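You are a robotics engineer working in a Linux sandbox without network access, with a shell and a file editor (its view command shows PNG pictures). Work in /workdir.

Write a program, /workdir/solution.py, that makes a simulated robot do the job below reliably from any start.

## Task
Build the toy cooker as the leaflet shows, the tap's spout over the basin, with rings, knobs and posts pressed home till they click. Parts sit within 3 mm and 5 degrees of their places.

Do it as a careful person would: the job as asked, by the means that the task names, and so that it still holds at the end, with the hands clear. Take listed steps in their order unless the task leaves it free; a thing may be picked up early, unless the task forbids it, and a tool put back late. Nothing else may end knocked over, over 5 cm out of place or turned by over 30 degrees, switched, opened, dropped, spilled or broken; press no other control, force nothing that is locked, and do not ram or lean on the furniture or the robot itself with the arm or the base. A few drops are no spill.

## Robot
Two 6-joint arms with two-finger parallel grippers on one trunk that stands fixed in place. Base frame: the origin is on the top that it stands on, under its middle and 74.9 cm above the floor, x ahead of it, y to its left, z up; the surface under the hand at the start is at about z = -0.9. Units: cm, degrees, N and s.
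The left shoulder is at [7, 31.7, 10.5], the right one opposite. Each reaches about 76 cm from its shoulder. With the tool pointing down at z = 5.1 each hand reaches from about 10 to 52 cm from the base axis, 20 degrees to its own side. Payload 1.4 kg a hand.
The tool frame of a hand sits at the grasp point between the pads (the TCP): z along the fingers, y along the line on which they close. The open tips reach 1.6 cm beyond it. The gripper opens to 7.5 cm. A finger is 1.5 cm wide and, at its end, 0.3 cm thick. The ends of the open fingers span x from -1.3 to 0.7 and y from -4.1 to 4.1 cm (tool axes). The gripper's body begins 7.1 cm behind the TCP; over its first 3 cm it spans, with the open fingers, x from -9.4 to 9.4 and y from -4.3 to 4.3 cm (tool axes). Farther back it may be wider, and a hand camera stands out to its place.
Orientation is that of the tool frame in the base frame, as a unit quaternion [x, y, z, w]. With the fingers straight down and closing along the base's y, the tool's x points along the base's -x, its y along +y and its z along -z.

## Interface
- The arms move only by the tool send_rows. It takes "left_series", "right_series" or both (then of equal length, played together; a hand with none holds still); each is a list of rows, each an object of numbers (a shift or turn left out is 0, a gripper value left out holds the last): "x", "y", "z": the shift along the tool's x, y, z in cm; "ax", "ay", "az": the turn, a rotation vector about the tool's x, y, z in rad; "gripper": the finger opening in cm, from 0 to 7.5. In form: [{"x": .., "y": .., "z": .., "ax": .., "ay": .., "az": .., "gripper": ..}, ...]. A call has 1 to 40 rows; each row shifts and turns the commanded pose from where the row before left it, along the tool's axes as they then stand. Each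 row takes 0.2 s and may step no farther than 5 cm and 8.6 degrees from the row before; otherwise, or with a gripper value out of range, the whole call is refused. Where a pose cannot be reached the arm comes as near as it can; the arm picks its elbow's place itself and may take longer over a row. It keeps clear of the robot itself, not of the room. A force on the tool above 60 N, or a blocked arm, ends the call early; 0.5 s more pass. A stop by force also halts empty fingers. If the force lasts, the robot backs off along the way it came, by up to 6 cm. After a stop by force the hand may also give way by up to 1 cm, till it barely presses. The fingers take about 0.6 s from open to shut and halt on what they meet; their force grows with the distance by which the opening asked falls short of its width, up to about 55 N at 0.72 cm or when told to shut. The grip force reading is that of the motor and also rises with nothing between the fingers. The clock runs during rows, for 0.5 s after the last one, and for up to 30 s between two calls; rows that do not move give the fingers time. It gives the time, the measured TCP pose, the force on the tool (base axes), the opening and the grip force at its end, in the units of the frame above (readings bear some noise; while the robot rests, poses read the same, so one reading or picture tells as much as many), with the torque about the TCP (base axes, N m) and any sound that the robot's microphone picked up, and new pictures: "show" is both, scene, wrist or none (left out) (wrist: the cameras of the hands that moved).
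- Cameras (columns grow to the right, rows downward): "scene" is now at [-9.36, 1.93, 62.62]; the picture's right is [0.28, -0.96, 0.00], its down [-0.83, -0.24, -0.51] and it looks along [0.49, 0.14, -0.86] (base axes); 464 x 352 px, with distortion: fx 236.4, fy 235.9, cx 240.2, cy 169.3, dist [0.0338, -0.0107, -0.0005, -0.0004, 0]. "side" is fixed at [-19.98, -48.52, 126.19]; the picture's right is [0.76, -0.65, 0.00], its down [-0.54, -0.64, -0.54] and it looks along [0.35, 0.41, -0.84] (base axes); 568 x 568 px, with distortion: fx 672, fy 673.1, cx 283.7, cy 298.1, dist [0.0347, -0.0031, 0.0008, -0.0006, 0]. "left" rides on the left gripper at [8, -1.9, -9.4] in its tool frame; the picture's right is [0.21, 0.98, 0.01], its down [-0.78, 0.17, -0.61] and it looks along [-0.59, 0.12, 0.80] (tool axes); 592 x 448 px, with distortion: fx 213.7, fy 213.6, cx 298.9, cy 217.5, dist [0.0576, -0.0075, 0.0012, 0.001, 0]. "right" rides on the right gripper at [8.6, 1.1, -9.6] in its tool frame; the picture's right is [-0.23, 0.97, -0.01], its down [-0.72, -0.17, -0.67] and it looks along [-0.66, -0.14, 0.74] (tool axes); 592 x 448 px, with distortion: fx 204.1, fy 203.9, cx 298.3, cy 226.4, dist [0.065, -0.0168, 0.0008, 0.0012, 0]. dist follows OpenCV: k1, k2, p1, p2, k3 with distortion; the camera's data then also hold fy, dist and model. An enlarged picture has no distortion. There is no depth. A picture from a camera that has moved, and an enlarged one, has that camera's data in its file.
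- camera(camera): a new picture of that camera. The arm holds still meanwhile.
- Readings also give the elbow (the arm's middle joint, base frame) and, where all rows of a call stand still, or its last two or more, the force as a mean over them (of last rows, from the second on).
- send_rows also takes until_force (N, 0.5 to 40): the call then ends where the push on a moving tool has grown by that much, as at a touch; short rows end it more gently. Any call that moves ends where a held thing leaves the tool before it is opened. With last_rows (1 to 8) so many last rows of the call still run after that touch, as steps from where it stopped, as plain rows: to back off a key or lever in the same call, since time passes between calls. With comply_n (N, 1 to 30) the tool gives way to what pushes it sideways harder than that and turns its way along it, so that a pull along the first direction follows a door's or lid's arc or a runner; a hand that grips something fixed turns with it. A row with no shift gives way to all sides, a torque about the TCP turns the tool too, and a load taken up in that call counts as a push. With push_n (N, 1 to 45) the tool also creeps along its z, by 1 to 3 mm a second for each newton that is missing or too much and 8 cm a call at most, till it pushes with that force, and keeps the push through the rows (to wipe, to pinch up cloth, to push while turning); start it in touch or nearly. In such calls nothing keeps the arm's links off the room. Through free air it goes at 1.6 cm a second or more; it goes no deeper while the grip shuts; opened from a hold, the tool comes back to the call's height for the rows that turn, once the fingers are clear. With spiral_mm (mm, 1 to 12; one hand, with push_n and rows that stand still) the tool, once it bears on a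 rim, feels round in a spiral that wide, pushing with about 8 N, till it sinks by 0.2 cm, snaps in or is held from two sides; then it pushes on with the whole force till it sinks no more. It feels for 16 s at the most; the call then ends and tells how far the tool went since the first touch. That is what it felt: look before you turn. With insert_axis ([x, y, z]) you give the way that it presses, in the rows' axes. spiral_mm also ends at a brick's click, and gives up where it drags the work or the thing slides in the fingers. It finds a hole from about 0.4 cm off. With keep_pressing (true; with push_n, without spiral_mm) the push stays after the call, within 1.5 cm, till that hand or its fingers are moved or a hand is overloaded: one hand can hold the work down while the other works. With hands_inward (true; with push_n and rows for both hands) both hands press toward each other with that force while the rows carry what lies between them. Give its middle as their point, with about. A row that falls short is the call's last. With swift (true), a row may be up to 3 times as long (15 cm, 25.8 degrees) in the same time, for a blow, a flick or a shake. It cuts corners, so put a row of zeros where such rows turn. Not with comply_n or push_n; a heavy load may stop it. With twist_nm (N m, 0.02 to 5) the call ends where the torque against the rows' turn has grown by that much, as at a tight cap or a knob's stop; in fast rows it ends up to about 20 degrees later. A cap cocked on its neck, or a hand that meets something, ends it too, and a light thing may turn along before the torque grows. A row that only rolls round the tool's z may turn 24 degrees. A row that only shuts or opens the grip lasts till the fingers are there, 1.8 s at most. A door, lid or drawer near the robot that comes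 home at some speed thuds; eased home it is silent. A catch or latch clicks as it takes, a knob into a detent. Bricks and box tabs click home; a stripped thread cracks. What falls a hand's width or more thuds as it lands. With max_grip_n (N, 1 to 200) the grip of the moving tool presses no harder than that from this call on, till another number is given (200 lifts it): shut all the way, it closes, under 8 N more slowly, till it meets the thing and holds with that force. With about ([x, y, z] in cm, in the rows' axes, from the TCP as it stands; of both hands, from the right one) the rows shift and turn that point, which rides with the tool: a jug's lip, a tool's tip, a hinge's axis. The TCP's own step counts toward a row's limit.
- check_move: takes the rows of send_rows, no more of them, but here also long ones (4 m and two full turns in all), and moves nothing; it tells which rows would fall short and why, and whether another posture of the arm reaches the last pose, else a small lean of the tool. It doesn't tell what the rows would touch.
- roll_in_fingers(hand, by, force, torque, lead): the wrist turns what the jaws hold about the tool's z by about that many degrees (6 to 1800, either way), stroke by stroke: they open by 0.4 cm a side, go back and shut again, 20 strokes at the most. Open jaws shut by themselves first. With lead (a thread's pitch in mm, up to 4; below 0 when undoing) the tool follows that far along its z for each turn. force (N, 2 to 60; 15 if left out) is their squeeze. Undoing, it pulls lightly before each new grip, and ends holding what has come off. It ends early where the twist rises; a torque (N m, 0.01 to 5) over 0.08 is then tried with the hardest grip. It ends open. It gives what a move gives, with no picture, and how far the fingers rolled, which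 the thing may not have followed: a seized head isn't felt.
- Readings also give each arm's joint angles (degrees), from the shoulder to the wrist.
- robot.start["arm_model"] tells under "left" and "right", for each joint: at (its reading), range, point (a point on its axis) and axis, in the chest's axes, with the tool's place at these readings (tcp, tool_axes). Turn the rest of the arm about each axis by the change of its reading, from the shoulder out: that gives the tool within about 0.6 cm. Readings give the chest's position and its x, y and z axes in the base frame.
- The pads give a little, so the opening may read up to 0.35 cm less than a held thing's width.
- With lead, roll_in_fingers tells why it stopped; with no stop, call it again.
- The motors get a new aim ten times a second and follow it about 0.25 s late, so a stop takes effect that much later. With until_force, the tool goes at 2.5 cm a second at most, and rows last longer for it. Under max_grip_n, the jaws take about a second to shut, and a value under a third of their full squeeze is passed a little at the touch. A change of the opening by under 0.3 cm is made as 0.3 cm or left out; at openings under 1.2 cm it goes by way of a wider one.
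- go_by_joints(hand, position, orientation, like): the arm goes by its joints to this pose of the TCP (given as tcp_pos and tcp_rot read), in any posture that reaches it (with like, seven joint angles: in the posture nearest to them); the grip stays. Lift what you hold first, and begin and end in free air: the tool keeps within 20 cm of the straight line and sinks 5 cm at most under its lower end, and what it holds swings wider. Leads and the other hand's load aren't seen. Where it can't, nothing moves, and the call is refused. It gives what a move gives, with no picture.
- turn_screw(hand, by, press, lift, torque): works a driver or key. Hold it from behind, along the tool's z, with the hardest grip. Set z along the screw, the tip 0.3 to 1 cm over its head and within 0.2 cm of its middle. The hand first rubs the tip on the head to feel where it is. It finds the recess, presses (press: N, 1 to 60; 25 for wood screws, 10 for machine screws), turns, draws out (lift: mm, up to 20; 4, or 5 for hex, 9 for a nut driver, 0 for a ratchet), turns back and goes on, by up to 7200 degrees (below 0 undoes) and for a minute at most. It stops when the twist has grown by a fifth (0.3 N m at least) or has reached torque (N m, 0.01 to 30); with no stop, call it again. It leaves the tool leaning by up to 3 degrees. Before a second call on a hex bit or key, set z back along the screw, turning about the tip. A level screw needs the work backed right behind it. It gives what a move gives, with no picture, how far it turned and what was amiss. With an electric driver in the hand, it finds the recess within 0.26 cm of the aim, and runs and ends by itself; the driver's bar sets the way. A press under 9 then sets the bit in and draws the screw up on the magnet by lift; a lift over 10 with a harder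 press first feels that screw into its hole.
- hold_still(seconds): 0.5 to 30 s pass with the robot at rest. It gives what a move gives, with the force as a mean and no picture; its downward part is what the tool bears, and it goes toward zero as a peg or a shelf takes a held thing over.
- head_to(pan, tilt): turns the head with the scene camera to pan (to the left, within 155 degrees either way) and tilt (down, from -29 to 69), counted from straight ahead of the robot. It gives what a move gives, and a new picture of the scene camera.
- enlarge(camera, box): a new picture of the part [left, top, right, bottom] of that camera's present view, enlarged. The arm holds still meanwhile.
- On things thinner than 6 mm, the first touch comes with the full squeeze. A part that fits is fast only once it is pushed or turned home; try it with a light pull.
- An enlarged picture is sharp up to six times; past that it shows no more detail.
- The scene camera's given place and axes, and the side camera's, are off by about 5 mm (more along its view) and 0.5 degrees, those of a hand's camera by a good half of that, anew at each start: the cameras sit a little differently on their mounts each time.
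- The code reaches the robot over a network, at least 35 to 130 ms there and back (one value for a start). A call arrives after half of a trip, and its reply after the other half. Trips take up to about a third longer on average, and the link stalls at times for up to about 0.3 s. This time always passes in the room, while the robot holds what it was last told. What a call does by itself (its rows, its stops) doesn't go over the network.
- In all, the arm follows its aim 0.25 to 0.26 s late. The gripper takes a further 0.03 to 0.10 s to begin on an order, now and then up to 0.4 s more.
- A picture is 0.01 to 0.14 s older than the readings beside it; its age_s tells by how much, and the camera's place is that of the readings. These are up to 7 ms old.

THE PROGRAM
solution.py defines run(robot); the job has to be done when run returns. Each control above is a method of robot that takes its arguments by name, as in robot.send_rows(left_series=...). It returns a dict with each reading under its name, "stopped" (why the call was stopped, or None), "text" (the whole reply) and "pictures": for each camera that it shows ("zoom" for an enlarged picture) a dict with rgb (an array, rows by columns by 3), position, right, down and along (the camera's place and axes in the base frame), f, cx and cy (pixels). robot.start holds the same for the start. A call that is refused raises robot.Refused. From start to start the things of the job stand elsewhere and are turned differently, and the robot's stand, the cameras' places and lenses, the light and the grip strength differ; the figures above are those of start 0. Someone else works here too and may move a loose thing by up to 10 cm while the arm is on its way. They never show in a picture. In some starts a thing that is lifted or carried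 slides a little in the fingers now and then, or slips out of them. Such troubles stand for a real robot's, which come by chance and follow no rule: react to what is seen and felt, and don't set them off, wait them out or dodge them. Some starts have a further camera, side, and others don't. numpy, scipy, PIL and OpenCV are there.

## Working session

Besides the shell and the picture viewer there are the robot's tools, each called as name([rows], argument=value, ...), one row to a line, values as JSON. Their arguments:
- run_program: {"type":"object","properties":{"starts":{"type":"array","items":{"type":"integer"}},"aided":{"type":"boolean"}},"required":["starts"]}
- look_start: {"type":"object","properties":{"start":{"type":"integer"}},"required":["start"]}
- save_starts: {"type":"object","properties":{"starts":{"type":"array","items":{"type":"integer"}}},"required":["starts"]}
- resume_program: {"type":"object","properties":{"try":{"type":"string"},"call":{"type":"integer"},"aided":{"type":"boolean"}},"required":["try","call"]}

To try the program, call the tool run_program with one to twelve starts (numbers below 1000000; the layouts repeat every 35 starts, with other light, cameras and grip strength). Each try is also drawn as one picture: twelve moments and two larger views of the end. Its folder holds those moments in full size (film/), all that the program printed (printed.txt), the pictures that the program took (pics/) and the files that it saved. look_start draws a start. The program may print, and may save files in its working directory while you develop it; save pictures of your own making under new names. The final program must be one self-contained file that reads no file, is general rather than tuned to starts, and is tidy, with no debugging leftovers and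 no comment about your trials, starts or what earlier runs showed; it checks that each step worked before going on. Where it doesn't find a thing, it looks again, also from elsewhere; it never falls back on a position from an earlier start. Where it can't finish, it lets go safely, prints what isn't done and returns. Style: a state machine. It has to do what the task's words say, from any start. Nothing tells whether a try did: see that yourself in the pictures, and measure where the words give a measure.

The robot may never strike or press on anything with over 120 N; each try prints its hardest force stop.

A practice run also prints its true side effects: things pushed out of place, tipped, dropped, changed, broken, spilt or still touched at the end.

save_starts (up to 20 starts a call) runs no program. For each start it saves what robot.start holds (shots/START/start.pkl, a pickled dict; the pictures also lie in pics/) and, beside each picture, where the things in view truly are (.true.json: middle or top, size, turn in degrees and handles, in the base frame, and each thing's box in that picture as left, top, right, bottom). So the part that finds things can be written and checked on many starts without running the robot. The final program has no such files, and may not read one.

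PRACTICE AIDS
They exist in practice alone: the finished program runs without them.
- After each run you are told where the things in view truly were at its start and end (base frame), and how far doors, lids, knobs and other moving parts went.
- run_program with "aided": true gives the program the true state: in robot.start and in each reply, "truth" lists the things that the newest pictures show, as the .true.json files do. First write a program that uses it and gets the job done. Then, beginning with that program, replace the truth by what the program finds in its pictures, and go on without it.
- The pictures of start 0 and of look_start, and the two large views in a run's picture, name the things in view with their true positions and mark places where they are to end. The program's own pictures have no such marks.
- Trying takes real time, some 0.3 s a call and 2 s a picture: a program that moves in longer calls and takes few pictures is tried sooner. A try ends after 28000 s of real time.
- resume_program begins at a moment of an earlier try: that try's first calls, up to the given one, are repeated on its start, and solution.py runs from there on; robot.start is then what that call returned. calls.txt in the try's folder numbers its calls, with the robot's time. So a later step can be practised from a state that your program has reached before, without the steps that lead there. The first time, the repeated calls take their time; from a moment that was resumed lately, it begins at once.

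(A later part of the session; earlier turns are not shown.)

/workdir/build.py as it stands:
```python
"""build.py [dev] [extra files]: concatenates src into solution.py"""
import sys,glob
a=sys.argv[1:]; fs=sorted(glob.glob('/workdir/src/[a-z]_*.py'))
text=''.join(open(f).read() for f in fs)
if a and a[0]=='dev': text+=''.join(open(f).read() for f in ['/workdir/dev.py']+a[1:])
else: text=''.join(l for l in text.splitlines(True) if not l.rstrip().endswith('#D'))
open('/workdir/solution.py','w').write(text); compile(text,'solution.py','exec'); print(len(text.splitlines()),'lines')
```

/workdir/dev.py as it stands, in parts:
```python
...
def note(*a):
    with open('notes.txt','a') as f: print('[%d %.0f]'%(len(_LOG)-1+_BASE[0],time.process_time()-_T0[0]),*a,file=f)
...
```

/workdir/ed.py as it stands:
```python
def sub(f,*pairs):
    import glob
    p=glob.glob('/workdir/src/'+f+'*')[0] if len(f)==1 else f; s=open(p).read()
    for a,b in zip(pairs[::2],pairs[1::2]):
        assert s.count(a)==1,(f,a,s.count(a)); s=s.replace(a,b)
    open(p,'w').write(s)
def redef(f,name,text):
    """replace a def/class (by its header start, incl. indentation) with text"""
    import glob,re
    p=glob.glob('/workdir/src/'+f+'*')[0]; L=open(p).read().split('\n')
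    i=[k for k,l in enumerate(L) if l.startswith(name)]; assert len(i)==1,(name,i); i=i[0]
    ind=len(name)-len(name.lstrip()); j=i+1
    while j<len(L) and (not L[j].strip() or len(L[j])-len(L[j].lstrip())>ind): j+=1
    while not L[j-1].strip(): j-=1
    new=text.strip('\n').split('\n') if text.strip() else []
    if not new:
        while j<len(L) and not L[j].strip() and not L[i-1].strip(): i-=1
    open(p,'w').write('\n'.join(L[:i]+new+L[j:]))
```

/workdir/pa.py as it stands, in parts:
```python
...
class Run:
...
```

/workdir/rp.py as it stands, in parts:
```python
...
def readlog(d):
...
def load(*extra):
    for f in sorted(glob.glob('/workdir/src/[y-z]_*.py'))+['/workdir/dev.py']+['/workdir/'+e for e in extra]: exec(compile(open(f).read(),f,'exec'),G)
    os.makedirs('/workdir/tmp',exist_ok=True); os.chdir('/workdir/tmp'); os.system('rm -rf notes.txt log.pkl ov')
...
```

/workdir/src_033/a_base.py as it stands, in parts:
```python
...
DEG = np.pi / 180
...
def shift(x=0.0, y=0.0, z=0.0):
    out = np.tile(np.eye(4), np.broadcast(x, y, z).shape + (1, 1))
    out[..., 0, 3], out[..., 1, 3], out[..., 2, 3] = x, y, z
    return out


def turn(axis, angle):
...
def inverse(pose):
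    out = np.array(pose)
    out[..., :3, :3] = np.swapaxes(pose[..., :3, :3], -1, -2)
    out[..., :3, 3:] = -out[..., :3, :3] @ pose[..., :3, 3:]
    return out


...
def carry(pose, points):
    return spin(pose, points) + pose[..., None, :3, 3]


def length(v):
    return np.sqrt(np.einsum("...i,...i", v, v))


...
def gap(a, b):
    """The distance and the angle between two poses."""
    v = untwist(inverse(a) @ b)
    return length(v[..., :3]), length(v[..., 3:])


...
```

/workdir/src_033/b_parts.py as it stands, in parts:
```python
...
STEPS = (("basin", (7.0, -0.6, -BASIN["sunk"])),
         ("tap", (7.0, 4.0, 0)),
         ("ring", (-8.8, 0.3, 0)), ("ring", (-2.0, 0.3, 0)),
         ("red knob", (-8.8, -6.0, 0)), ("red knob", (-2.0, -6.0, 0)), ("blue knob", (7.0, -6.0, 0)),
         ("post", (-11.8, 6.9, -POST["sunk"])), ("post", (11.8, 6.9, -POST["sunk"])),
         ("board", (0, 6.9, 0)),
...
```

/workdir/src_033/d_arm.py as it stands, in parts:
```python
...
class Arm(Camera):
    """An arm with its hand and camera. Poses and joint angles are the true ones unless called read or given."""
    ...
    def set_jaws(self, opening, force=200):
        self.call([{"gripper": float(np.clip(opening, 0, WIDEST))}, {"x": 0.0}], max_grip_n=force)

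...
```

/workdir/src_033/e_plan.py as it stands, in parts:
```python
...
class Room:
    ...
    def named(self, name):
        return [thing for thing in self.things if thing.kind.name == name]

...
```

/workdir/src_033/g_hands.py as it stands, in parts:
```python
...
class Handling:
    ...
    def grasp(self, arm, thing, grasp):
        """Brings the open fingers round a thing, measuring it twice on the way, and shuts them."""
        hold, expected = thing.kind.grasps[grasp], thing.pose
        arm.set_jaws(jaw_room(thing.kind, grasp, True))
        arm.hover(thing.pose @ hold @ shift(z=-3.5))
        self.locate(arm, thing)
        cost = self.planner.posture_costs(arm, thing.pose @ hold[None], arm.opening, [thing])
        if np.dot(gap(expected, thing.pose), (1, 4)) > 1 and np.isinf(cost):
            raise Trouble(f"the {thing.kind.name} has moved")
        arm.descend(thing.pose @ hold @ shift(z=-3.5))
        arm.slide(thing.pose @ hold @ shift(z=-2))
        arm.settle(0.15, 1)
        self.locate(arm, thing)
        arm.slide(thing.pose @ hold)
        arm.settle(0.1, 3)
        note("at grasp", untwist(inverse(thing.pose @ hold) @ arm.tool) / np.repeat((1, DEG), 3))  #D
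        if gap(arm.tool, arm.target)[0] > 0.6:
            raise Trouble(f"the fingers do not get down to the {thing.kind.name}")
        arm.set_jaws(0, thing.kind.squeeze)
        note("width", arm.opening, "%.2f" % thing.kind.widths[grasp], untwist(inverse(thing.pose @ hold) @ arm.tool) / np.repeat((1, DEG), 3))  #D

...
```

run_program(starts=[148,149,151,153,155,156,157,159,160,163,170,173], aided=true)

```text
start 148: the program ran to its end; ended at 1057 s after 722 calls; force stops 0; side effects: none; picture: runs/033_start148/film.png
truly, at the start (base frame, cm): toy cooker block middle [28.2, 15.3, 3.4], turned 89.0 degrees; toy sink basin middle [30.9, -31.1, 0.8], turned -21.0 degrees; toy tap middle [39.8, 44.1, 0.8], turned 72.0 degrees; tiled back board middle [29.5, 44.2, 5.4], turned 54.0 degrees; red toy plank middle [52.6, -27.8, 0.3], turned -73.0 degrees; toy hob ring middle [34.8, -4.1, 0.3], turned -134.0 degrees; toy hob ring middle [46.0, -3.8, 0.3], turned -152.0 degrees; red toy knob middle [27.1, -4.2, 0.5], turned 125.0 degrees; red toy knob middle [46.9, 6.4, 0.5], turned -12.0 degrees; blue toy knob middle [18.1, -17.8, 0.5], turned -58.0 degrees; grooved post middle [30.5, 54.0, 7.4], turned 54.0 degrees; grooved post middle [20.8, 39.9, 7.4], turned 54.0 degrees; parts rest middle [27.2, 45.9, 0.6], turned -126.0 degrees; pencil case middle [69.1, -43.3, 2.5], turned -138.0 degrees
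truly, at the end (base frame, cm): toy cooker block middle [28.2, 15.2, 3.4], turned 89.0 degrees; toy sink basin middle [29.0, 22.3, 5.6], turned 43.0 degrees; toy tap middle [25.8, 22.4, 7.7], turned 89.0 degrees; tiled back board middle [21.2, 15.4, 11.4], turned -91.0 degrees; red toy plank middle [21.3, 15.4, 17.6], turned 89.0 degrees; toy hob ring middle [27.9, 13.2, 6.9], turned -151.0 degrees; toy hob ring middle [27.7, 6.3, 6.9], turned -138.0 degrees; red toy knob middle [34.2, 13.1, 7.1], turned 154.0 degrees; red toy knob middle [34.1, 6.2, 7.1], turned -29.0 degrees; blue toy knob middle [34.5, 22.2, 7.1], turned 0.0 degrees; grooved post middle [21.5, 27.4, 11.1], turned 88.0 degrees; grooved post middle [20.9, 3.5, 11.1], turned -91.0 degrees
The cooker is built.

start 149: the program ran to its end; ended at 1261 s after 849 calls; force stops 0; side effects: none; picture: runs/033_start149/film.png
truly, at the start (base frame, cm): toy cooker block middle [30.2, 18.5, 3.0], turned -101.0 degrees; toy sink basin middle [30.7, -3.2, 0.5], turned -131.0 degrees; toy tap middle [40.4, 38.6, 0.1], turned 158.0 degrees; tiled back board middle [30.6, 52.0, 4.9], turned 87.0 degrees; red toy plank middle [38.2, -16.1, 0.1], turned 96.0 degrees; toy hob ring middle [8.0, -7.9, 0.0], turned 59.0 degrees; toy hob ring middle [21.6, -10.0, 0.0], turned -177.0 degrees; red toy knob middle [10.8, 6.1, 0.3], turned 168.0 degrees; red toy knob middle [16.8, -30.7, 0.3], turned -46.0 degrees; blue toy knob middle [17.0, 3.6, 0.3], turned -42.0 degrees; grooved post middle [26.6, 60.4, 6.7], turned 87.0 degrees; grooved post middle [25.8, 44.1, 6.7], turned 87.0 degrees; pencil case middle [58.1, -36.4, 2.4], turned -111.0 degrees; parts rest middle [28.3, 52.1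, 0.4], turned -93.0 degrees; leaflet middle [61.9, 7.5, 12.7], turned -95.0 degrees
truly, at the end (base frame, cm): toy cooker block middle [30.2, 18.3, 3.0], turned -54.0 degrees; toy sink basin middle [33.6, 12.5, 5.1], turned -125.0 degrees; toy tap middle [36.1, 14.3, 7.1], turned -54.0 degrees; tiled back board middle [35.6, 22.1, 10.5], turned -54.0 degrees; red toy plank middle [35.6, 22.1, 16.4], turned 126.0 degrees; toy hob ring middle [25.6, 25.3, 6.3], turned 140.0 degrees; toy hob ring middle [29.3, 20.0, 6.3], turned -126.0 degrees; red toy knob middle [20.6, 21.8, 6.5], turned -96.0 degrees; red toy knob middle [24.4, 16.5, 6.5], turned 171.0 degrees; blue toy knob middle [29.5, 9.5, 6.5], turned -97.0 degrees; grooved post middle [42.2, 12.9, 10.3], turned -54.0 degrees; grooved post middle [29.0, 31.3, 10.3], turned 124.0 degrees
take: the fingers did not get hold of the tap
The cooker is built.

start 151: the program ran to its end; ended at 1335 s after 868 calls; force stops 0; side effects: none; picture: runs/033_start151/film.png
truly, at the start (base frame, cm): toy cooker block middle [29.1, 19.7, 3.3], turned -169.0 degrees; toy sink basin middle [25.5, -32.5, 0.6], turned -17.0 degrees; toy tap middle [23.5, 63.4, 0.1], turned -52.0 degrees; tiled back board middle [23.3, 44.4, 5.3], turned 102.0 degrees; red toy plank middle [23.5, -9.9, 0.1], turned 98.0 degrees; toy hob ring middle [36.4, -12.1, 0.0], turned 57.0 degrees; toy hob ring middle [43.6, -26.7, 0.0], turned -14.0 degrees; red toy knob middle [6.3, -7.6, 0.3], turned -172.0 degrees; red toy knob middle [17.4, -18.6, 0.3], turned -8.0 degrees; blue toy knob middle [42.1, -0.6, 0.3], turned 160.0 degrees; grooved post middle [16.9, 52.1, 7.3], turned 102.0 degrees; grooved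 post middle [20.4, 34.8, 7.3], turned 102.0 degrees; leaflet middle [57.2, 17.2, 12.1], turned -81.0 degrees; parts rest middle [20.9, 43.9, 0.4], turned -78.0 degrees; pencil case middle [67.6, -37.9, 2.5], turned -126.0 degrees
truly, at the end (base frame, cm): toy cooker block middle [29.1, 19.7, 3.3], turned -169.0 degrees; toy sink basin middle [21.8, 18.8, 5.5], turned 100.0 degrees; toy tap middle [22.5, 15.7, 7.7], turned -169.0 degrees; tiled back board middle [30.6, 12.6, 11.5], turned 11.0 degrees; red toy plank middle [30.5, 12.6, 17.8], turned -169.0 degrees; toy hob ring middle [38.2, 21.1, 6.8], turned 99.0 degrees; toy hob ring middle [31.2, 19.8, 6.8], turned 42.0 degrees; red toy knob middle [30.0, 26.2, 7.1], turned 140.0 degrees; red toy knob middle [36.9, 27.6, 7.1], turned -11.0 degrees; blue toy knob middle [20.8, 24.4, 7.1], turned 127.0 degrees; grooved post middle [42.6, 15.0, 11.2], turned 11.0 degrees; grooved post middle [18.5, 10.2, 11.2], turned 11.0 degrees
place: no free way for the left arm
The cooker is built.

start 153: the program ran to its end; ended at 1264 s after 908 calls; force stops 0; side effects: none; picture: runs/033_start153/film.png
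truly, at the start (base frame, cm): toy cooker block middle [26.0, 7.8, 3.0], turned 24.0 degrees; toy sink basin middle [11.4, -17.2, 0.4], turned -126.0 degrees; toy tap middle [28.5, 38.3, -0.1], turned 9.0 degrees; tiled back board middle [47.6, 34.5, 4.9], turned 82.0 degrees; red toy plank middle [42.8, -26.8, -0.1], turned -105.0 degrees; toy hob ring middle [49.2, -31.5, -0.2], turned -99.0 degrees; toy hob ring middle [27.9, -33.0, -0.2], turned -144.0 degrees; red toy knob middle [28.9, -22.9, 0.1], turned 105.0 degrees; red toy knob middle [37.4, -23.4, 0.1], turned 3.0 degrees; blue toy knob middle [26.6, -15.8, 0.1], turned 88.0 degrees; grooved post middle [44.2, 43.7, 6.9], turned 82.0 degrees; grooved post middle [41.8, 26.6, 6.9], turned 82.0 degrees; parts rest middle [45.2, 34.8, 0.2], turned -98.0 degrees; leaflet middle [65.8, -6.0, 12.7], turned -93.0 degrees; pencil case middle [65.0, -57.6, 1.9], turned -71.0 degrees
truly, at the end (base frame, cm): toy cooker block middle [25.2, 4.1, 3.0], turned 80.0 degrees; toy sink basin middle [26.9, 11.0, 5.1], turned -56.0 degrees; toy tap middle [23.8, 11.5, 7.3], turned 81.0 degrees; tiled back board middle [18.3, 5.2, 10.9], turned -100.0 degrees; red toy plank middle [18.3, 5.3, 17.1], turned -100.0 degrees; toy hob ring middle [23.4, -4.6, 6.4], turned -63.0 degrees; toy hob ring middle [24.6, 2.1, 6.4], turned -79.0 degrees; red toy knob middle [29.7, -5.7, 6.7], turned 107.0 degrees; red toy knob middle [30.9, 1.1, 6.7], turned 22.0 degrees; blue toy knob middle [32.4, 10.1, 6.7], turned 94.0 degrees; grooved post middle [16.3, -6.5, 10.6], turned -99.0 degrees; grooved post middle [20.3, 17.0, 10.6], turned 80.0 degrees
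take: the tap has moved
The cooker is built.

start 155: the program ran to its end; ended at 1213 s after 821 calls; force stops 0; side effects: none; picture: runs/033_start155/film.png
truly, at the start (base frame, cm): toy cooker block middle [30.4, 15.6, 3.2], turned -96.0 degrees; toy sink basin middle [14.6, -9.6, 0.7], turned 85.0 degrees; toy tap middle [13.2, 45.0, 0.2], turned -5.0 degrees; tiled back board middle [45.8, 51.9, 5.2], turned 91.0 degrees; red toy plank middle [41.8, -12.2, 0.2], turned -93.0 degrees; toy hob ring middle [9.8, 4.8, 0.1], turned -96.0 degrees; toy hob ring middle [25.7, -33.4, 0.1], turned 76.0 degrees; red toy knob middle [41.6, -28.7, 0.4], turned 96.0 degrees; red toy knob middle [33.8, -6.2, 0.4], turned -63.0 degrees; blue toy knob middle [58.5, -15.7, 0.4], turned -144.0 degrees; grooved post middle [41.0, 60.4, 7.1], turned 91.0 degrees; grooved post middle [41.3, 43.3, 7.1], turned 92.0 degrees; parts rest middle [43.4, 51.9, 0.5], turned -89.0 degrees; pencil case middle [63.0, -33.7, 2.2], turned -54.0 degrees; leaflet middle [66.8, 17.1, 12.9], turned -102.0 degrees
truly, at the end (base frame, cm): toy cooker block middle [30.5, 15.7, 3.2], turned -51.0 degrees; toy sink basin middle [34.4, 9.8, 5.4], turned 169.0 degrees; toy tap middle [36.9, 11.8, 7.5], turned -51.0 degrees; tiled back board middle [35.9, 20.1, 11.1], turned -51.0 degrees; red toy plank middle [35.9, 20.0, 17.2], turned 129.0 degrees; toy hob ring middle [25.2, 22.8, 6.6], turned -87.0 degrees; toy hob ring middle [29.5, 17.5, 6.6], turned -155.0 degrees; red toy knob middle [24.5, 13.5, 6.9], turned 164.0 degrees; red toy knob middle [20.3, 18.9, 6.9], turned -98.0 degrees; blue toy knob middle [30.1, 6.5, 6.9], turned -150.0 degrees; grooved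 post middle [43.3, 10.8, 10.9], turned -51.0 degrees; grooved post middle [28.5, 29.3, 10.9], turned 128.0 degrees
The cooker is built.

start 156: the program ran to its end; ended at 1189 s after 827 calls; force stops 0; side effects: none; picture: runs/033_start156/film.png
truly, at the start (base frame, cm): toy cooker block middle [30.9, 11.8, 3.6], turned -2.0 degrees; toy sink basin middle [23.2, -15.9, 1.0], turned 134.0 degrees; toy tap middle [59.5, 28.1, 0.6], turned -46.0 degrees; tiled back board middle [41.4, 39.4, 5.5], turned 58.0 degrees; red toy plank middle [32.4, -39.5, 0.5], turned -106.0 degrees; toy hob ring middle [13.8, -8.3, 0.5], turned 37.0 degrees; toy hob ring middle [35.7, -6.4, 0.5], turned 163.0 degrees; red toy knob middle [46.3, -22.7, 0.7], turned -85.0 degrees; red toy knob middle [25.7, -29.5, 0.7], turned -165.0 degrees; blue toy knob middle [32.9, -21.2, 0.7], turned -107.0 degrees; grooved post middle [42.1, 49.1, 7.5], turned 58.0 degrees; grooved post middle [32.9, 34.6, 7.5], turned 60.0 degrees; parts rest middle [39.4, 40.7, 0.8], turned -122.0 degrees; leaflet middle [55.0, 0.1, 12.0], turned -107.0 degrees; pencil case middle [57.2, -59.5, 2.8], turned -92.0 degrees
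truly, at the end (base frame, cm): toy cooker block middle [30.9, 11.8, 3.6], turned -2.0 degrees; toy sink basin middle [37.9, 11.1, 5.7], turned 177.0 degrees; toy tap middle [38.0, 14.2, 7.9], turned -1.0 degrees; tiled back board middle [31.0, 18.8, 11.5], turned -2.0 degrees; red toy plank middle [31.0, 18.7, 17.6], turned -2.0 degrees; toy hob ring middle [28.9, 12.2, 7.0], turned 65.0 degrees; toy hob ring middle [22.0, 12.4, 7.0], turned 146.0 degrees; red toy knob middle [28.7, 5.9, 7.3], turned -27.0 degrees; red toy knob middle [21.9, 6.0, 7.3], turned -93.0 degrees; blue toy knob middle [37.8, 5.6, 7.3], turned -65.0 degrees; grooved post middle [42.9, 18.5, 11.2], turned -2.0 degrees; grooved post middle [19.2, 19.1, 11.2], turned -2.0 degrees
take: the tap is not where it was
take: the fingers did not get hold of the tap
The cooker is built.

start 157: the program ran to its end; ended at 1198 s after 836 calls; force stops 0; side effects: none; picture: runs/033_start157/film.png
truly, at the start (base frame, cm): toy cooker block middle [29.0, -17.6, 3.3], turned 174.0 degrees; toy sink basin middle [26.1, -77.1, 0.9], turned -69.0 degrees; toy tap middle [37.4, 1.1, 0.5], turned 98.0 degrees; tiled back board middle [26.9, 7.1, 5.1], turned 108.0 degrees; red toy plank middle [46.0, -56.1, 0.5], turned -85.0 degrees; toy hob ring middle [25.8, -50.8, 0.4], turned -11.0 degrees; toy hob ring middle [52.9, -59.1, 0.4], turned -159.0 degrees; red toy knob middle [44.0, -29.7, 0.6], turned 12.0 degrees; red toy knob middle [22.7, -32.9, 0.6], turned -100.0 degrees; blue toy knob middle [12.3, -57.4, 0.6], turned 39.0 degrees; grooved post middle [20.3, 13.3, 6.9], turned 108.0 degrees; grooved post middle [25.3, -1.8, 6.9], turned 108.0 degrees; ball of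 twine middle [51.4, 29.4, 3.1], turned -92.0 degrees; leaflet middle [60.1, -23.0, 12.3], turned -69.0 degrees; parts rest middle [24.8, 6.4, 0.7], turned -72.0 degrees
truly, at the end (base frame, cm): toy cooker block middle [29.0, -17.6, 3.3], turned 174.0 degrees; toy sink basin middle [22.5, -16.4, 5.3], turned 40.0 degrees; toy tap middle [22.2, -19.3, 7.3], turned 174.0 degrees; tiled back board middle [28.3, -24.0, 10.6], turned -6.0 degrees; red toy plank middle [28.3, -24.0, 16.3], turned -6.0 degrees; toy hob ring middle [37.1, -18.7, 6.5], turned 58.0 degrees; toy hob ring middle [30.8, -18.1, 6.5], turned -120.0 degrees; red toy knob middle [31.4, -12.2, 6.7], turned 81.0 degrees; red toy knob middle [37.7, -12.8, 6.7], turned -17.0 degrees; blue toy knob middle [23.0, -11.4, 6.7], turned -177.0 degrees; grooved post middle [17.3, -22.9, 10.4], turned -5.0 degrees; grooved post middle [39.3, -25.1, 10.4], turned -6.0 degrees
The cooker is built.

start 159: the program ran to its end; ended at 1196 s after 821 calls; force stops 0; side effects: none; picture: runs/033_start159/film.png
truly, at the start (base frame, cm): toy cooker block middle [25.4, 26.0, 3.3], turned -80.0 degrees; toy sink basin middle [28.4, -4.9, 0.8], turned 161.0 degrees; toy tap middle [42.2, 47.0, 0.4], turned -62.0 degrees; tiled back board middle [22.8, 54.3, 5.2], turned -92.0 degrees; red toy plank middle [42.4, -9.8, 0.3], turned -52.0 degrees; toy hob ring middle [56.6, -3.2, 0.3], turned 107.0 degrees; toy hob ring middle [19.8, 4.3, 0.3], turned 84.0 degrees; red toy knob middle [6.1, 7.1, 0.5], turned 104.0 degrees; red toy knob middle [24.3, -22.9, 0.5], turned 45.0 degrees; blue toy knob middle [18.9, -6.7, 0.5], turned 137.0 degrees; grooved post middle [18.6, 62.8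, 7.1], turned 88.0 degrees; grooved post middle [18.0, 46.1, 7.1], turned 88.0 degrees; leaflet middle [61.2, 29.3, 13.5], turned -87.0 degrees; parts rest middle [20.5, 54.4, 0.6], turned -92.0 degrees; pencil case middle [71.5, -22.6, 2.5], turned -55.0 degrees
truly, at the end (base frame, cm): toy cooker block middle [32.6, 22.0, 3.3], turned -19.0 degrees; toy sink basin middle [38.8, 19.2, 5.4], turned -158.0 degrees; toy tap middle [39.9, 22.2, 7.5], turned -19.0 degrees; tiled back board middle [34.7, 28.4, 11.0], turned 161.0 degrees; red toy plank middle [34.7, 28.4, 17.0], turned -19.0 degrees; toy hob ring middle [24.5, 25.1, 6.7], turned 74.0 degrees; toy hob ring middle [30.8, 22.9, 6.7], turned 124.0 degrees; red toy knob middle [22.5, 19.2, 6.9], turned -96.0 degrees; red toy knob middle [28.8, 17.1, 6.9], turned 116.0 degrees; blue toy knob middle [37.1, 14.2, 6.9], turned 133.0 degrees; grooved post middle [23.8, 32.2, 10.8], turned -19.0 degrees; grooved post middle [45.7, 24.6, 10.8], turned -19.0 degrees
The cooker is built.

start 160: the program ran to its end; ended at 1351 s after 906 calls; force stops 0; side effects: none; picture: runs/033_start160/film.png
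truly, at the start (base frame, cm): toy cooker block middle [23.5, -23.2, 3.5], turned 112.0 degrees; toy sink basin middle [48.0, -9.0, 0.9], turned 7.0 degrees; toy tap middle [38.3, -7.8, 0.5], turned -163.0 degrees; tiled back board middle [26.6, 10.5, 5.5], turned 59.0 degrees; red toy plank middle [49.6, -32.2, 0.4], turned -88.0 degrees; toy hob ring middle [20.3, -51.4, 0.4], turned -133.0 degrees; toy hob ring middle [38.9, -53.1, 0.4], turned -42.0 degrees; red toy knob middle [38.6, -41.9, 0.6], turned 103.0 degrees; red toy knob middle [21.9, -43.2, 0.6], turned -60.0 degrees; blue toy knob middle [13.1, -55.3, 0.6], turned 74.0 degrees; grooved post middle [27.1, 20.3, 7.4], turned 59.0 degrees; grooved post middle [18.2, 5.5, 7.4], turned 59.0 degrees; parts rest middle [24.5, 11.8, 0.7], turned -121.0 degrees; leaflet middle [63.1, -9.5, 12.3], turned -78.0 degrees; ball of twine middle [64.4, 36.5, 3.0], turned -95.0 degrees
truly, at the end (base frame, cm): toy cooker block middle [31.5, -15.4, 3.5], turned 67.0 degrees; toy sink basin middle [34.9, -9.2, 5.7], turned -104.0 degrees; toy tap middle [32.0, -7.9, 7.8], turned 67.0 degrees; tiled back board middle [25.1, -12.7, 11.4], turned 67.0 degrees; red toy plank middle [25.2, -12.6, 17.6], turned 67.0 degrees; toy hob ring middle [27.7, -23.4, 6.9], turned -52.0 degrees; toy hob ring middle [30.5, -17.1, 6.9], turned 9.0 degrees; red toy knob middle [33.6, -26.0, 7.2], turned 124.0 degrees; red toy knob middle [36.3, -19.7, 7.2], turned 7.0 degrees; blue toy knob middle [39.9, -11.3, 7.2], turned 155.0 degrees; grooved post middle [29.9, -1.7, 11.2], turned 66.0 degrees; grooved post middle [20.4, -23.6, 11.2], turned 66.0 degrees
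The cooker is built.

start 163: the program ran to its end; ended at 1196 s after 820 calls; force stops 0; side effects: none; picture: runs/033_start163/film.png
truly, at the start (base frame, cm): toy cooker block middle [38.3, 10.6, 3.5], turned -146.0 degrees; toy sink basin middle [32.8, -14.8, 1.2], turned -89.0 degrees; toy tap middle [34.0, 35.0, 0.8], turned 96.0 degrees; tiled back board middle [54.3, 40.3, 5.4], turned 83.0 degrees; red toy plank middle [42.4, -28.4, 0.7], turned 79.0 degrees; toy hob ring middle [6.8, -11.5, 0.7], turned -27.0 degrees; toy hob ring middle [16.3, -20.2, 0.7], turned 128.0 degrees; red toy knob middle [22.1, -7.0, 0.9], turned -34.0 degrees; red toy knob middle [33.4, -34.3, 0.9], turned -41.0 degrees; blue toy knob middle [41.8, -12.3, 0.9], turned 132.0 degrees; grooved post middle [51.0, 48.7, 7.2], turned 83.0 degrees; grooved post middle [49.1, 32.9, 7.2], turned 82.0 degrees; parts rest middle [52.1, 40.6, 1.0], turned -97.0 degrees; pencil case middle [56.9, -54.7, 2.8], turned -65.0 degrees; leaflet middle [64.8, -3.3, 12.7], turned -96.0 degrees
truly, at the end (base frame, cm): toy cooker block middle [29.9, 10.8, 3.5], turned -174.0 degrees; toy sink basin middle [23.4, 10.7, 5.5], turned -53.0 degrees; toy tap middle [23.7, 7.7, 7.5], turned -174.0 degrees; tiled back board middle [30.6, 4.4, 10.9], turned 6.0 degrees; red toy plank middle [30.6, 4.4, 16.5], turned 6.0 degrees; toy hob ring middle [38.0, 11.4, 6.7], turned -36.0 degrees; toy hob ring middle [31.7, 10.7, 6.7], turned 165.0 degrees; red toy knob middle [37.4, 17.2, 6.9], turned 62.0 degrees; red toy knob middle [31.1, 16.6, 6.9], turned 41.0 degrees; blue toy knob middle [22.8, 15.6, 6.9], turned 140.0 degrees; grooved post middle [41.5, 5.6, 10.6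], turned 6.0 degrees; grooved post middle [19.6, 3.2, 10.6], turned 7.0 degrees
The cooker is built.

start 170: the program ran to its end; ended at 1387 s after 922 calls; force stops 0; side effects: none; picture: runs/033_start170/film.png
truly, at the start (base frame, cm): toy cooker block middle [40.9, 23.6, 3.3], turned -124.0 degrees; toy sink basin middle [11.8, -11.0, 0.5], turned 84.0 degrees; toy tap middle [36.1, 65.7, 1.6], turned 102.0 degrees; tiled back board middle [50.8, 55.0, 5.4], turned 100.0 degrees; red toy plank middle [41.1, -17.5, 0.0], turned -117.0 degrees; toy hob ring middle [25.7, -11.8, -0.1], turned -73.0 degrees; toy hob ring middle [14.0, -0.1, -0.1], turned 155.0 degrees; red toy knob middle [31.0, 6.0, 0.2], turned -133.0 degrees; red toy knob middle [23.3, -3.7, 0.2], turned 120.0 degrees; blue toy knob middle [10.0, 12.5, 0.2], turned -158.0 degrees; grooved post middle [44.4, 63.1, 7.5], turned 100.0 degrees; grooved post middle [47.4, 45.1, 7.5], turned 103.0 degrees; pencil case middle [58.6, -40.5, 2.1], turned -98.0 degrees; parts rest middle [48.2, 54.5, 0.3], turned -80.0 degrees; leaflet middle [69.1, 27.2, 12.3], turned -104.0 degrees
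truly, at the end (base frame, cm): toy cooker block middle [33.7, 27.4, 3.3], turned -153.0 degrees; toy sink basin middle [26.7, 24.6, 5.6], turned 61.0 degrees; toy tap middle [28.3, 21.5, 7.8], turned -153.0 degrees; tiled back board middle [37.1, 20.8, 11.7], turned 27.0 degrees; red toy plank middle [37.0, 20.8, 18.2], turned 27.0 degrees; toy hob ring middle [35.7, 28.1, 6.9], turned -16.0 degrees; toy hob ring middle [42.2, 31.4, 6.9], turned -133.0 degrees; red toy knob middle [32.6, 34.1, 7.2], turned -16.0 degrees; red toy knob middle [39.1, 37.4, 7.2], turned -123.0 degrees; blue toy knob middle [24.1, 29.7, 7.2], turned -146.0 degrees; grooved post middle [48.3, 26.6, 11.4], turned 28.0 degrees; grooved post middle [25.8, 15.0, 11.4], turned 28.0 degrees
The cooker is built.

start 173: the program ran to its end; ended at 1486 s after 979 calls; force stops 0; side effects: none; picture: runs/033_start173/film.png
truly, at the start (base frame, cm): toy cooker block middle [30.9, 9.6, 3.3], turned -106.0 degrees; toy sink basin middle [29.0, -15.3, 0.7], turned 101.0 degrees; toy tap middle [31.5, 51.9, 0.2], turned -146.0 degrees; tiled back board middle [44.9, 37.2, 5.4], turned 78.0 degrees; red toy plank middle [30.1, -31.4, 0.1], turned 169.0 degrees; toy hob ring middle [-2.9, -12.7, 0.1], turned 109.0 degrees; toy hob ring middle [15.5, -15.5, 0.1], turned 150.0 degrees; red toy knob middle [37.5, -21.1, 0.3], turned -86.0 degrees; red toy knob middle [42.8, 6.0, 0.3], turned 3.0 degrees; blue toy knob middle [9.3, 2.2, 0.3], turned 178.0 degrees; grooved post middle [42.0, 46.9, 7.4], turned 78.0 degrees; grooved post middle [38.3, 29.5, 7.4], turned 78.0 degrees; parts rest middle [42.4, 37.7, 0.5], turned -102.0 degrees; pencil case middle [49.4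, -50.7, 2.3], turned -162.0 degrees; leaflet middle [60.7, -9.7, 11.7], turned -105.0 degrees
truly, at the end (base frame, cm): toy cooker block middle [24.3, 9.5, 3.3], turned -93.0 degrees; toy sink basin middle [23.3, 2.2, 5.6], turned 129.0 degrees; toy tap middle [26.6, 2.0, 7.8], turned -93.0 degrees; tiled back board middle [31.5, 9.1, 11.5], turned -93.0 degrees; red toy plank middle [31.5, 9.1, 17.9], turned -93.0 degrees; toy hob ring middle [24.7, 11.5, 6.9], turned 89.0 degrees; toy hob ring middle [25.1, 18.6, 6.9], turned 162.0 degrees; red toy knob middle [18.1, 11.9, 7.2], turned 0.0 degrees; red toy knob middle [18.5, 19.0, 7.2], turned 1.0 degrees; blue toy knob middle [17.6, 2.5, 7.2], turned -171.0 degrees; grooved post middle [30.8, -3.2, 11.3], turned -93.0 degrees; grooved post middle [32.1, 21.4, 11.3], turned 87.0 degrees
The cooker is built.
```

```bash
cd /workdir; ls runs/033_start148; for s in 148 149 151 153 155 156 157 159 160 163 170 173; do f=runs/033_start$s/notes.txt; echo "$s snaps $(grep -c 'HEARD snap' $f) other: $(grep HEARD $f | grep -v snap | cut -c1-50 | tr '\n' ';') press $(grep -c '== PRESS' $f) $(grep TROUBLE $f | cut -c1-70 | tr '\n' ';')"; done; cat tatt.py | head -30
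```

```text
calls.txt
film
film.png
log.pkl
notes.txt
ov
pics
printed.txt
solution.py
st
148 snaps 7 other:  press 0 
149 snaps 7 other:  press 0 [216 104] TROUBLE the fingers did not get hold of the tap;
151 snaps 7 other:  press 0 [676 116] TROUBLE no free way for the left arm;
153 snaps 7 other:  press 0 [230 81] TROUBLE the tap has moved;
155 snaps 7 other:  press 0 
156 snaps 7 other:  press 0 [139 79] TROUBLE the tap is not where it was;[172 86] TROUBLE the fingers did not get hold of the tap;
157 snaps 7 other:  press 0 
159 snaps 7 other:  press 0 
160 snaps 7 other:  press 0 
163 snaps 7 other:  press 0 
170 snaps 7 other:  press 0 
173 snaps 7 other:  press 0 
import sys,glob,re
for d in sorted(sum([glob.glob('/workdir/runs/%s*'%a) for a in sys.argv[1:]],[])):
    out=[];prev='';last=None
    for l in open(d+'/notes.txt'):
        if 'CHOSE' in l: w=l.split('CHOSE ')[1].split(); out.append([w[0][:3],[]])
        if '  enter' in l: last=l
        elif last and 'HEARD' not in l:
            z=float(re.findall(r'-?\d+\.?\d*',last.split('enter')[1])[2]); out[-1][1].append(z); last=None
    print(d[-11:],' '.join('%s%s'%(n,'' if len(z)==1 else str([round(v,2) for v in z]).replace(' ','')) for n,z in out if z))
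```

```bash
cd /workdir && python3 tatt.py 033; cat > tend.py <<'E'
"""end-state check from logged truth: tend.py 033"""
from pa import *
load()
names={'toy sink basin':'basin','toy tap':'tap','toy hob ring':'ring','red toy knob':'red knob','blue toy knob':'blue knob','grooved post':'post','tiled back board':'board','red toy plank':'plank'}
for d in sorted(glob.glob('/workdir/runs/%s_*'%sys.argv[1])):
    L=readlog(d); T=max([r.get('truth') or [] for n,k,r in L[-8:]][::-1],key=len)
    b=[t for t in T if t['name']=='toy cooker block'][0]; s=b['size'][0]/27; B=shift(*b['centre'])@turn(Z,b['yaw']*DEG); out=[]
    for t in T:
        if t['name'] in names:
            n=names[t['name']]; p=carry(inverse(B),np.array([t['centre']]))[0]
            e=min((p[:2]-np.array(pl[:2])*s for m,pl in STEPS if m==n),key=length)
            out.append((n,'%s %.1f/%.2f'%(n[:3],length(e),p[2]/s)))
    print(d[-3:],' '.join(o for _,o in sorted(out)))
E
python3 tend.py 033; for s in 149:190:222 151:660:690 156:128:180; do IFS=: read a b c <<< $s; echo == $a; awk -v b=$b -v c=$c '{n=substr($1,2)+0} n>=b&&n<=c' runs/033_start$a/notes.txt | grep -v -E "enter|lower|==|review|measure" | cut -c1-130; done
```

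```text
33_start148 bas tap[-0.25,-0.48] rin rin red red blu pos pos boa pla
33_start149 bas tap tap rin rin red red blu pos pos boa pla
33_start151 bas tap tap rin rin red red blu pos pos boa pla
33_start153 bas tap tap rin rin red red blu pos pos boa pla
33_start155 bas tap rin rin red red blu pos pos boa pla
33_start156 bas tap rin rin red red blu pos pos boa pla
33_start157 bas tap tap rin rin red red blu pos pos boa[-0.56,-0.51] pla
33_start159 bas tap tap rin rin red red blu pos pos boa pla
33_start160 bas tap tap rin rin red red blu pos pos boa pla
33_start163 bas tap tap rin rin red red blu pos pos boa pla
33_start170 bas tap tap rin rin red red blu pos pos boa pla
33_start173 bas tap tap rin rin red red blu pos pos boa pla
148 bas 0.1/2.18 blu 0.1/3.66 boa 0.1/7.91 pla 0.1/14.04 pos 0.2/7.62 pos 0.2/7.62 red 0.0/3.66 red 0.0/3.66 rin 0.0/3.46 rin 0.0/3.46 tap 1.5/4.25
149 bas 0.1/2.19 blu 0.0/3.65 boa 0.1/7.82 pla 0.1/13.97 pos 0.1/7.61 pos 0.1/7.61 red 0.0/3.65 red 0.1/3.65 rin 0.0/3.44 rin 0.1/3.44 tap 1.4/4.27
151 bas 0.1/2.11 blu 0.1/3.65 boa 0.1/7.88 pla 0.1/13.93 pos 0.1/7.59 pos 0.1/7.59 red 0.0/3.65 red 0.1/3.65 rin 0.0/3.36 rin 0.1/3.36 tap 1.5/4.23
153 bas 0.1/2.08 blu 0.1/3.66 boa 0.1/7.81 pla 0.0/13.95 pos 0.1/7.52 pos 0.1/7.52 red 0.1/3.66 red 0.1/3.66 rin 0.0/3.36 rin 0.1/3.36 tap 1.4/4.25
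155 bas 0.1/2.19 blu 0.2/3.69 boa 0.0/7.87 pla 0.1/13.95 pos 0.1/7.67 pos 0.1/7.67 red 0.1/3.69 red 0.1/3.69 rin 0.1/3.39 rin 0.1/3.39 tap 1.5/4.28
156 bas 0.2/2.08 blu 0.1/3.67 boa 0.2/7.84 pla 0.2/13.90 pos 0.1/7.54 pos 0.2/7.54 red 0.1/3.67 red 0.1/3.67 rin 0.0/3.38 rin 0.1/3.38 tap 1.4/4.27
157 bas 0.1/2.14 blu 0.1/3.64 boa 0.0/7.82 pla 0.0/13.93 pos 0.1/7.61 pos 0.1/7.61 red 0.0/3.64 red 0.1/3.64 rin 0.0/3.43 rin 0.1/3.43 tap 1.3/4.29
159 bas 0.1/2.14 blu 0.1/3.67 boa 0.1/7.85 pla 0.1/13.96 pos 0.1/7.64 pos 0.1/7.64 red 0.0/3.67 red 0.0/3.67 rin 0.0/3.46 rin 0.0/3.46 tap 1.4/4.28
160 bas 0.1/2.18 blu 0.1/3.66 boa 0.0/7.81 pla 0.1/13.95 pos 0.1/7.62 pos 0.2/7.62 red 0.0/3.66 red 0.1/3.66 rin 0.1/3.36 rin 0.1/3.36 tap 1.6/4.25
163 bas 0.0/2.15 blu 0.1/3.66 boa 0.0/7.96 pla 0.0/13.98 pos 0.0/7.64 pos 0.1/7.64 red 0.1/3.66 red 0.1/3.66 rin 0.1/3.44 rin 0.1/3.44 tap 1.3/4.30
170 bas 0.0/2.14 blu 0.0/3.63 boa 0.0/7.82 pla 0.1/13.87 pos 0.1/7.54 pos 0.1/7.54 red 0.1/3.63 red 0.1/3.63 rin 0.1/3.35 rin 0.1/3.35 tap 1.5/4.19
173 bas 0.0/2.20 blu 0.1/3.73 boa 0.0/7.85 pla 0.0/13.98 pos 0.1/7.66 pos 0.1/7.66 red 0.0/3.73 red 0.1/3.73 rin 0.1/3.45 rin 0.1/3.45 tap 1.5/4.31
== 149
[200 101] confirm ring 0.77
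[201 101] confirm red knob 0.62
[202 102] confirm red knob 0.66
[203 102] confirm blue knob 0.62
[204 103] CHOSE tap 8.1 left 53 socket tilt 45
[207 104] locate tap q 0.03 c 0.10 [ 0.22 -0.71  0.39 -0.   -0.    1.36] ['0.07']
[207 104] locate tap q 0.68 c 0.90 [ 7.1  -4.27  0.18 -0.    0.   -3.42] ['0.80']
[211 104] locate tap q 0.69 c 0.71 [ 0.59 -0.22  0.01  0.    0.   -0.35] ['0.81']
[215 104] at grasp [ 0.04 -0.13  0.04 -0.09  0.21 -0.14]
[216 104] width 1.19 4.20 [-0.18 -0.2  -0.2   0.08  0.31  0.01]
[216 104] TROUBLE the fingers did not get hold of the tap
== 151
[662 109] locate post q 0.82 c 1.00 [ 0.02 -0.01 -0.01 -0.06  0.08  0.02] ['0.82', '0.82']
[667 110] locate post q 0.79 c 0.99 [-0.02 -0.05  0.01 -0.08  0.    0.06] ['0.77', '0.79']
[671 110] at grasp [ 0.06  0.07  0.04 -0.31 -0.07  0.05]
[672 110] width 1.78 1.88 [ 0.06  0.04 -0.04 -0.02 -0.08 -0.27]
[676 110] rest stays 0.78 188 [ 0.02  0.02 -0.03 -0.02  0.   -0.08]
[676 116] TROUBLE no free way for the left arm
== 156
[131 77] confirm ring 0.76
[132 77] confirm ring 0.71
[133 77] confirm red knob 0.68
[134 77] confirm red knob 0.67
[135 77] confirm blue knob 0.67
[136 79] CHOSE tap 12.0 left 49 table tilt 65
[139 79] locate tap q 0.00 c -0.08 [0. 0. 0. 0. 0. 0.] ['0.00']
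[139 79] locate tap q 0.33 c 0.51 [ 7.91 -1.92  0.17 -0.   -0.   -1.11] ['0.39']
[139 79] locate tap q 0.00 c -0.08 [0. 0. 0. 0. 0. 0.] ['0.00']
[139 79] TROUBLE the tap is not where it was
[150 79] confirm ring 0.77
[151 80] confirm ring 0.71
[152 80] confirm red knob 0.68
[153 80] confirm red knob 0.68
[154 80] confirm blue knob 0.64
[158 80]   recall tap 0.00
[159 83]   look tap [67.87 25.64] 0.55
[159 83] FOUND tap [67.65 26.12] 0.55 [-1.   -0.   -0.05]
[160 85] CHOSE tap 19.4 left 77 table tilt 58
[163 86] locate tap q 0.88 c 0.90 [ 0.11 -0.13 -0.03  0.    0.    0.4 ] ['0.92']
[167 86] locate tap q 0.59 c 0.73 [-0.05  0.08  0.1   0.    0.    0.2 ] ['0.74']
[171 86] at grasp [-0.33 -0.03 -0.15 -0.15 -0.1  -0.05]
[172 86] width 1.78 1.33 [-0.37 -0.03 -0.11  0.1  -0.14 -0.04]
[172 86] TROUBLE the fingers did not get hold of the tap
```

```bash
cd /workdir && grep -E "^\[(18[89]|19[0-2]) " runs/018_start51/notes.txt | cut -c1-120; ./py <<'E'
from pa import *
R=Run('018_start51')
for c in range(188,194):
    n,k,r=R.L[c-R.base]
    tr=[(t['centre'],t.get('yaw')) for t in r.get('truth') or [] if 'tap' in t['name']]
    print(c,n,len(k.get('left_series',[])),k.get('max_grip_n'),r.get('time'),r.get('left_tcp_pos'),r.get('left_grip_width'),r.get('left_finger_force'),r.get('heard'),tr)
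E
sed -n 165,256p src/b_parts.py
```

```text
[188 58] locate tap q 0.74 c 0.77 [-0.   -0.08  0.03 -0.   -0.   -0.03] ['0.74']
[189 58] at grasp [ 0.   -0.06 -0.01  0.13 -0.13 -0.05]
[190 58] width 4.29 4.42 [ 0.04 -0.08  0.08  0.08  0.   -0.45]
[192 58] STOPPED stopped in row 4 (left hand): the held thing left the tool; the commanded pose is now the measured one
[192 58] TROUBLE stopped in row 4 (left hand): the held thing left the tool; the commanded pose is now the measured one
[192 58] == RECOVER
188 enlarge 0 None None None None None None [([58.8, 28.2, 0.6], -49.0)]
189 send_rows 6 None 338.5 [58.03, 29.24, 2.08] 6.75 0.1 None [([58.8, 28.2, 0.6], -49.0)]
190 send_rows 2 200 340.4 [58.02, 29.22, 1.98] 4.29 51.8 None [([58.8, 28.2, 0.6], -45.0)]
191 send_rows 7 None 342.4 [57.89, 29.12, 3.23] 4.29 51.9 None [([58.6, 28.1, 1.8], -55.0)]
192 send_rows 4 None 344.5 [58.07, 29.29, 5.49] 0.0 40.0 None [([60.1, 31.2, 0.6], -35.0)]
193 send_rows 2 200 345.5 [58.06, 29.3, 5.48] 0.0 40.4 None [([60.1, 31.2, 0.6], -35.0)]
            kind.bulk(x, y, 0, high - CHAMFER, 2 * radius, 2 * radius, 8)
    x, y, _ = BASIN_STEP[1]
    for toward, wall, cost in ((0, d["long"] / 2 - x, 0), (-90, d["wide"] / 2 + y, 1.5)):
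        width = wall - 0.8 * d["basin"]                 # one finger in the basin's hole, the other outside
        for swing, tilt in grid((toward + 90, toward - 90), (0, 12, 24, 36, -12)):
            tips = np.array([x, y, -1.5]) + carry(turn(Z, toward * DEG), np.array([[wall - width / 2, 0, 0]]))[0]
            tips += (0.022 * tilt - 0.6) * turn(Z, swing * DEG)[:3, 0]
            kind.grasp(tips, swing, tilt, 0, width, cost + (tilt / 25) ** 2)
    return kind.finish(UPRIGHT)


def add_round_grasps(kind, low, high, radius):
    for tilt in (0, 8, 16, 24, 32, 40, 46, -10, -20, -30, -36):
        tip = low + (0.3 + 0.7 * abs(np.sin(tilt * DEG))) / kind.scale
        kind.grasp((0, 0, tip), 0, tilt, 0, 2 * radius, (tilt / 25) ** 2)
    for tilt in (55, 70, 90, 110, 125, 135, 150, 180, -45, -55, -70, -90, -110, -125, -135, -150):
        kind.grasp((0, 0, high / 2), 0, tilt, 0.4, 2 * radius, 4)


def make_basin(scale):
    d, kind = BASIN, Kind("basin", "metal", scale, 24, BASIN["sunk"], 0.4, squeeze=20)
    kind.cylinder(d["foot"], d["sunk"], d["body"], 4)
    kind.tube((0, 0, d["sunk"]), (0, 0, d["high"]), d["rim"], 3)
    kind.bulk(0, 0, d["sunk"], d["high"] - 0.05, 2 * d["rim"], 2 * d["rim"], 12)
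    kind.circle(0, 0, 0, d["body"] - d["foot"], 12)
    for z, radius in ((d["foot"], d["body"]), (d["sunk"], d["rim"]), (d["high"] - 0.04, d["rim"] - 0.04),
                      (d["high"], d["inner"])):
        kind.circle(0, 0, z, radius, 36)
    add_round_grasps(kind, d["sunk"] - 0.3, d["high"], d["rim"])
    return kind.finish(UPRIGHT, UPSIDE_DOWN)


def make_ring(scale):
    d, kind = RING, Kind("ring", "striped", scale, 24, 0.95, clicks=True)
    kind.cylinder(0, d["high"] - d["fillet"], d["radius"], 3)
    kind.circle(0, 0, 0, d["radius"], 32)
    kind.circle(0, 0, d["high"] - d["fillet"], d["radius"] - d["fillet"], 32)
    for i in range(6):
        kind.circle(0, 0, d["high"], d["first"] + i * d["pitch"], 8 + 3 * i)
    add_round_grasps(kind, 0, d["high"], d["radius"])
    return kind.finish(UPRIGHT, UPSIDE_DOWN)


def make_knob(scale, colour):
    d, kind = KNOB, Kind(colour + " knob", colour, scale, 24, 1.25, clicks=True)
    kind.cylinder(0, d["high"] - d["fillet"], d["radius"], 5)
    kind.bulk(0, 0, d["high"] - d["fillet"], d["high"], *[2 * (d["radius"] - d["fillet"])] * 2, 8)
    kind.circle(0, 0, 0, d["radius"], 28)
    kind.circle(0, 0, d["high"] - 0.3 * d["fillet"], d["radius"] - 0.3 * d["fillet"], 24)
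    kind.circle(0, 0, d["high"], d["dot"], 16)
    add_round_grasps(kind, 0.1, d["high"], d["radius"])
    return kind.finish(UPRIGHT, ON_ITS_SIDE, UPSIDE_DOWN)


def make_tap(scale):
    """The origin lies under the collar, and the spout points along -y."""
    d, kind = TAP, Kind("tap", "metal", scale, 1, TAP["sunk"], 0.7, squeeze=35)
    kind.cuboid(CHAMFER - d["sunk"], 0, d["tenon"], d["tenon"], 0.2)
    kind.rectangle(0, 0, -d["sunk"], *[d["tenon"] - 2 * CHAMFER] * 2, 0.2)
    kind.cuboid(0, d["neck"], d["collar"], d["collar"], 0.35)
    kind.cylinder(d["neck"], d["high"], d["column"], 14)
    kind.circle(0, 0, d["high"], d["column"] - 0.05, 14)
    bend = [(0, d["bend"] * (1 - np.sin(a)) - d["out"], d["arm"] - d["bend"] * (1 - np.cos(a)))
            for a in np.arange(0, 91, 30) * DEG]
    pipe = [(0, -d["column"], d["arm"]), *bend, (0, -d["out"], d["nozzle"])]
    for a, b, count in zip(pipe, pipe[1:], (8, 1, 1, 1, 3)):
        kind.tube(a, b, d["pipe"], count)
    kind.circle(0, -d["out"], d["nozzle"], d["pipe"], 8)
    kind.bulk(0, -d["out"] / 2, d["arm"] - 0.3, d["arm"] + 0.3, 0.55, d["out"] - 0.3)
    kind.bulk(0, -d["out"], d["nozzle"], d["arm"] - 0.3, 2 * d["pipe"], 2 * d["pipe"], 8)
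    span, sides = d["column"] + d["out"] + d["pipe"], (turn(Y, 93 * DEG), turn(Y, -93 * DEG))
    for lie, flip in itertools.product(sides, (0, 180)):
        downhill = lie[2, 0] * (1 if flip else -1)

        def add(point, swing, tilt, width, cost, skew=None):
            beyond = (0.75 * scale - 0.25 - 0.7 * abs(np.sin(tilt * DEG))) / np.cos(tilt * DEG)
            kind.grasp(point, swing + flip, tilt, beyond, width, cost, lie, skew)

        for tilt in (0, 15, -15) + ((28, 36, 41, 45, 48, -28) if downhill < 0 else (-22, -27, -31, -33, -35, 30, 42)):
            add((0, d["column"] - span / 2, 3.1 if tilt < -20 else 2.8), 0, tilt, span, 1.0)
        for tilt in (0, 20, 38, -20):
            add((0, 0, -0.7), 0, tilt, 0.6 * d["tenon"] + 0.4 * d["collar"], 2.0, turn(Z, 20 * DEG))
            add((0, 0, 1.8), 0, tilt, 2 * d["column"], 2.0, turn(Z, 20 * DEG))
            add((0, 0.2 - d["out"], 3.55), 90, tilt, d["arm"] + d["pipe"] - d["nozzle"], 2.5, turn(Z, 20 * DEG))
    for swing, tilt in grid((90, -90), (0, 12, 24, 36, 46, 52, 58, 75, 93, 110, -12, -24, -36, -45, -60, -93, -110)):
        kind.grasp((0, 0, 3.2), swing, tilt, 0.8 if abs(tilt) < 50 else 0.3, 2 * d["column"], min((tilt / 30) ** 2, 3))
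    for swing, tilt in grid((0, 180), (0, 8, 16, 26, -12)):
        kind.grasp((0, d["column"] - span / 2, 3.0), swing, tilt, 1.4, span, 0.8 + (tilt / 30) ** 2)
        kind.grasp((0, 0, 3.0), swing + 90, tilt, 1.4, 2 * d["column"], 0.5 + (tilt / 30) ** 2)
    return kind.finish(*sides, turn(X, 52 * DEG), turn(X, -93 * DEG))
```

```bash
cd /workdir && ./py <<'E'
from ed import *
sub('g','''        if np.dot(gap(expected, thing.pose), (1, 4)) > 1 and np.isinf(cost):
''','''        if np.dot(gap(expected, thing.pose), (1, 4)) > (3.5 if np.isfinite(cost) else 1):
''')
E
cat > drop.py <<'E'
# dev only: lets chosen parts fall during their first carry
_plan={0:('basin','ring','red knob','post','plank'),1:('tap','post','plank'),2:('blue knob','ring','post2','plank')}
_n=int(os.getcwd().split('start')[-1]); _todo=list(_plan[_n%3]); _rng=np.random.default_rng(_n); _send=Arm.send
def _dropping(s,commands):
    if s.load and JOB.state.name=='PLACE' and len(commands)>9:
        name=s.load.kind.name
        if name=='post' and 'post2' in _todo and any(p.place=='home' for p in s.room.named('post')): name='post2'
        if name in _todo:
            _todo.remove(name); k=int(_rng.integers(3,7)) if _n%3<2 else int(_rng.integers(3,len(commands)-1))
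            _send(s,commands[:k]); note('DROP',name,k,len(commands),s.load.middle)
            s.set_jaws(s.opening+1.5); s.set_jaws(0); commands=commands[k:k+1]
    _send(s,commands)
Arm.send=_dropping
E
python3 build.py dev drop.py
```

```text
2741 lines
```

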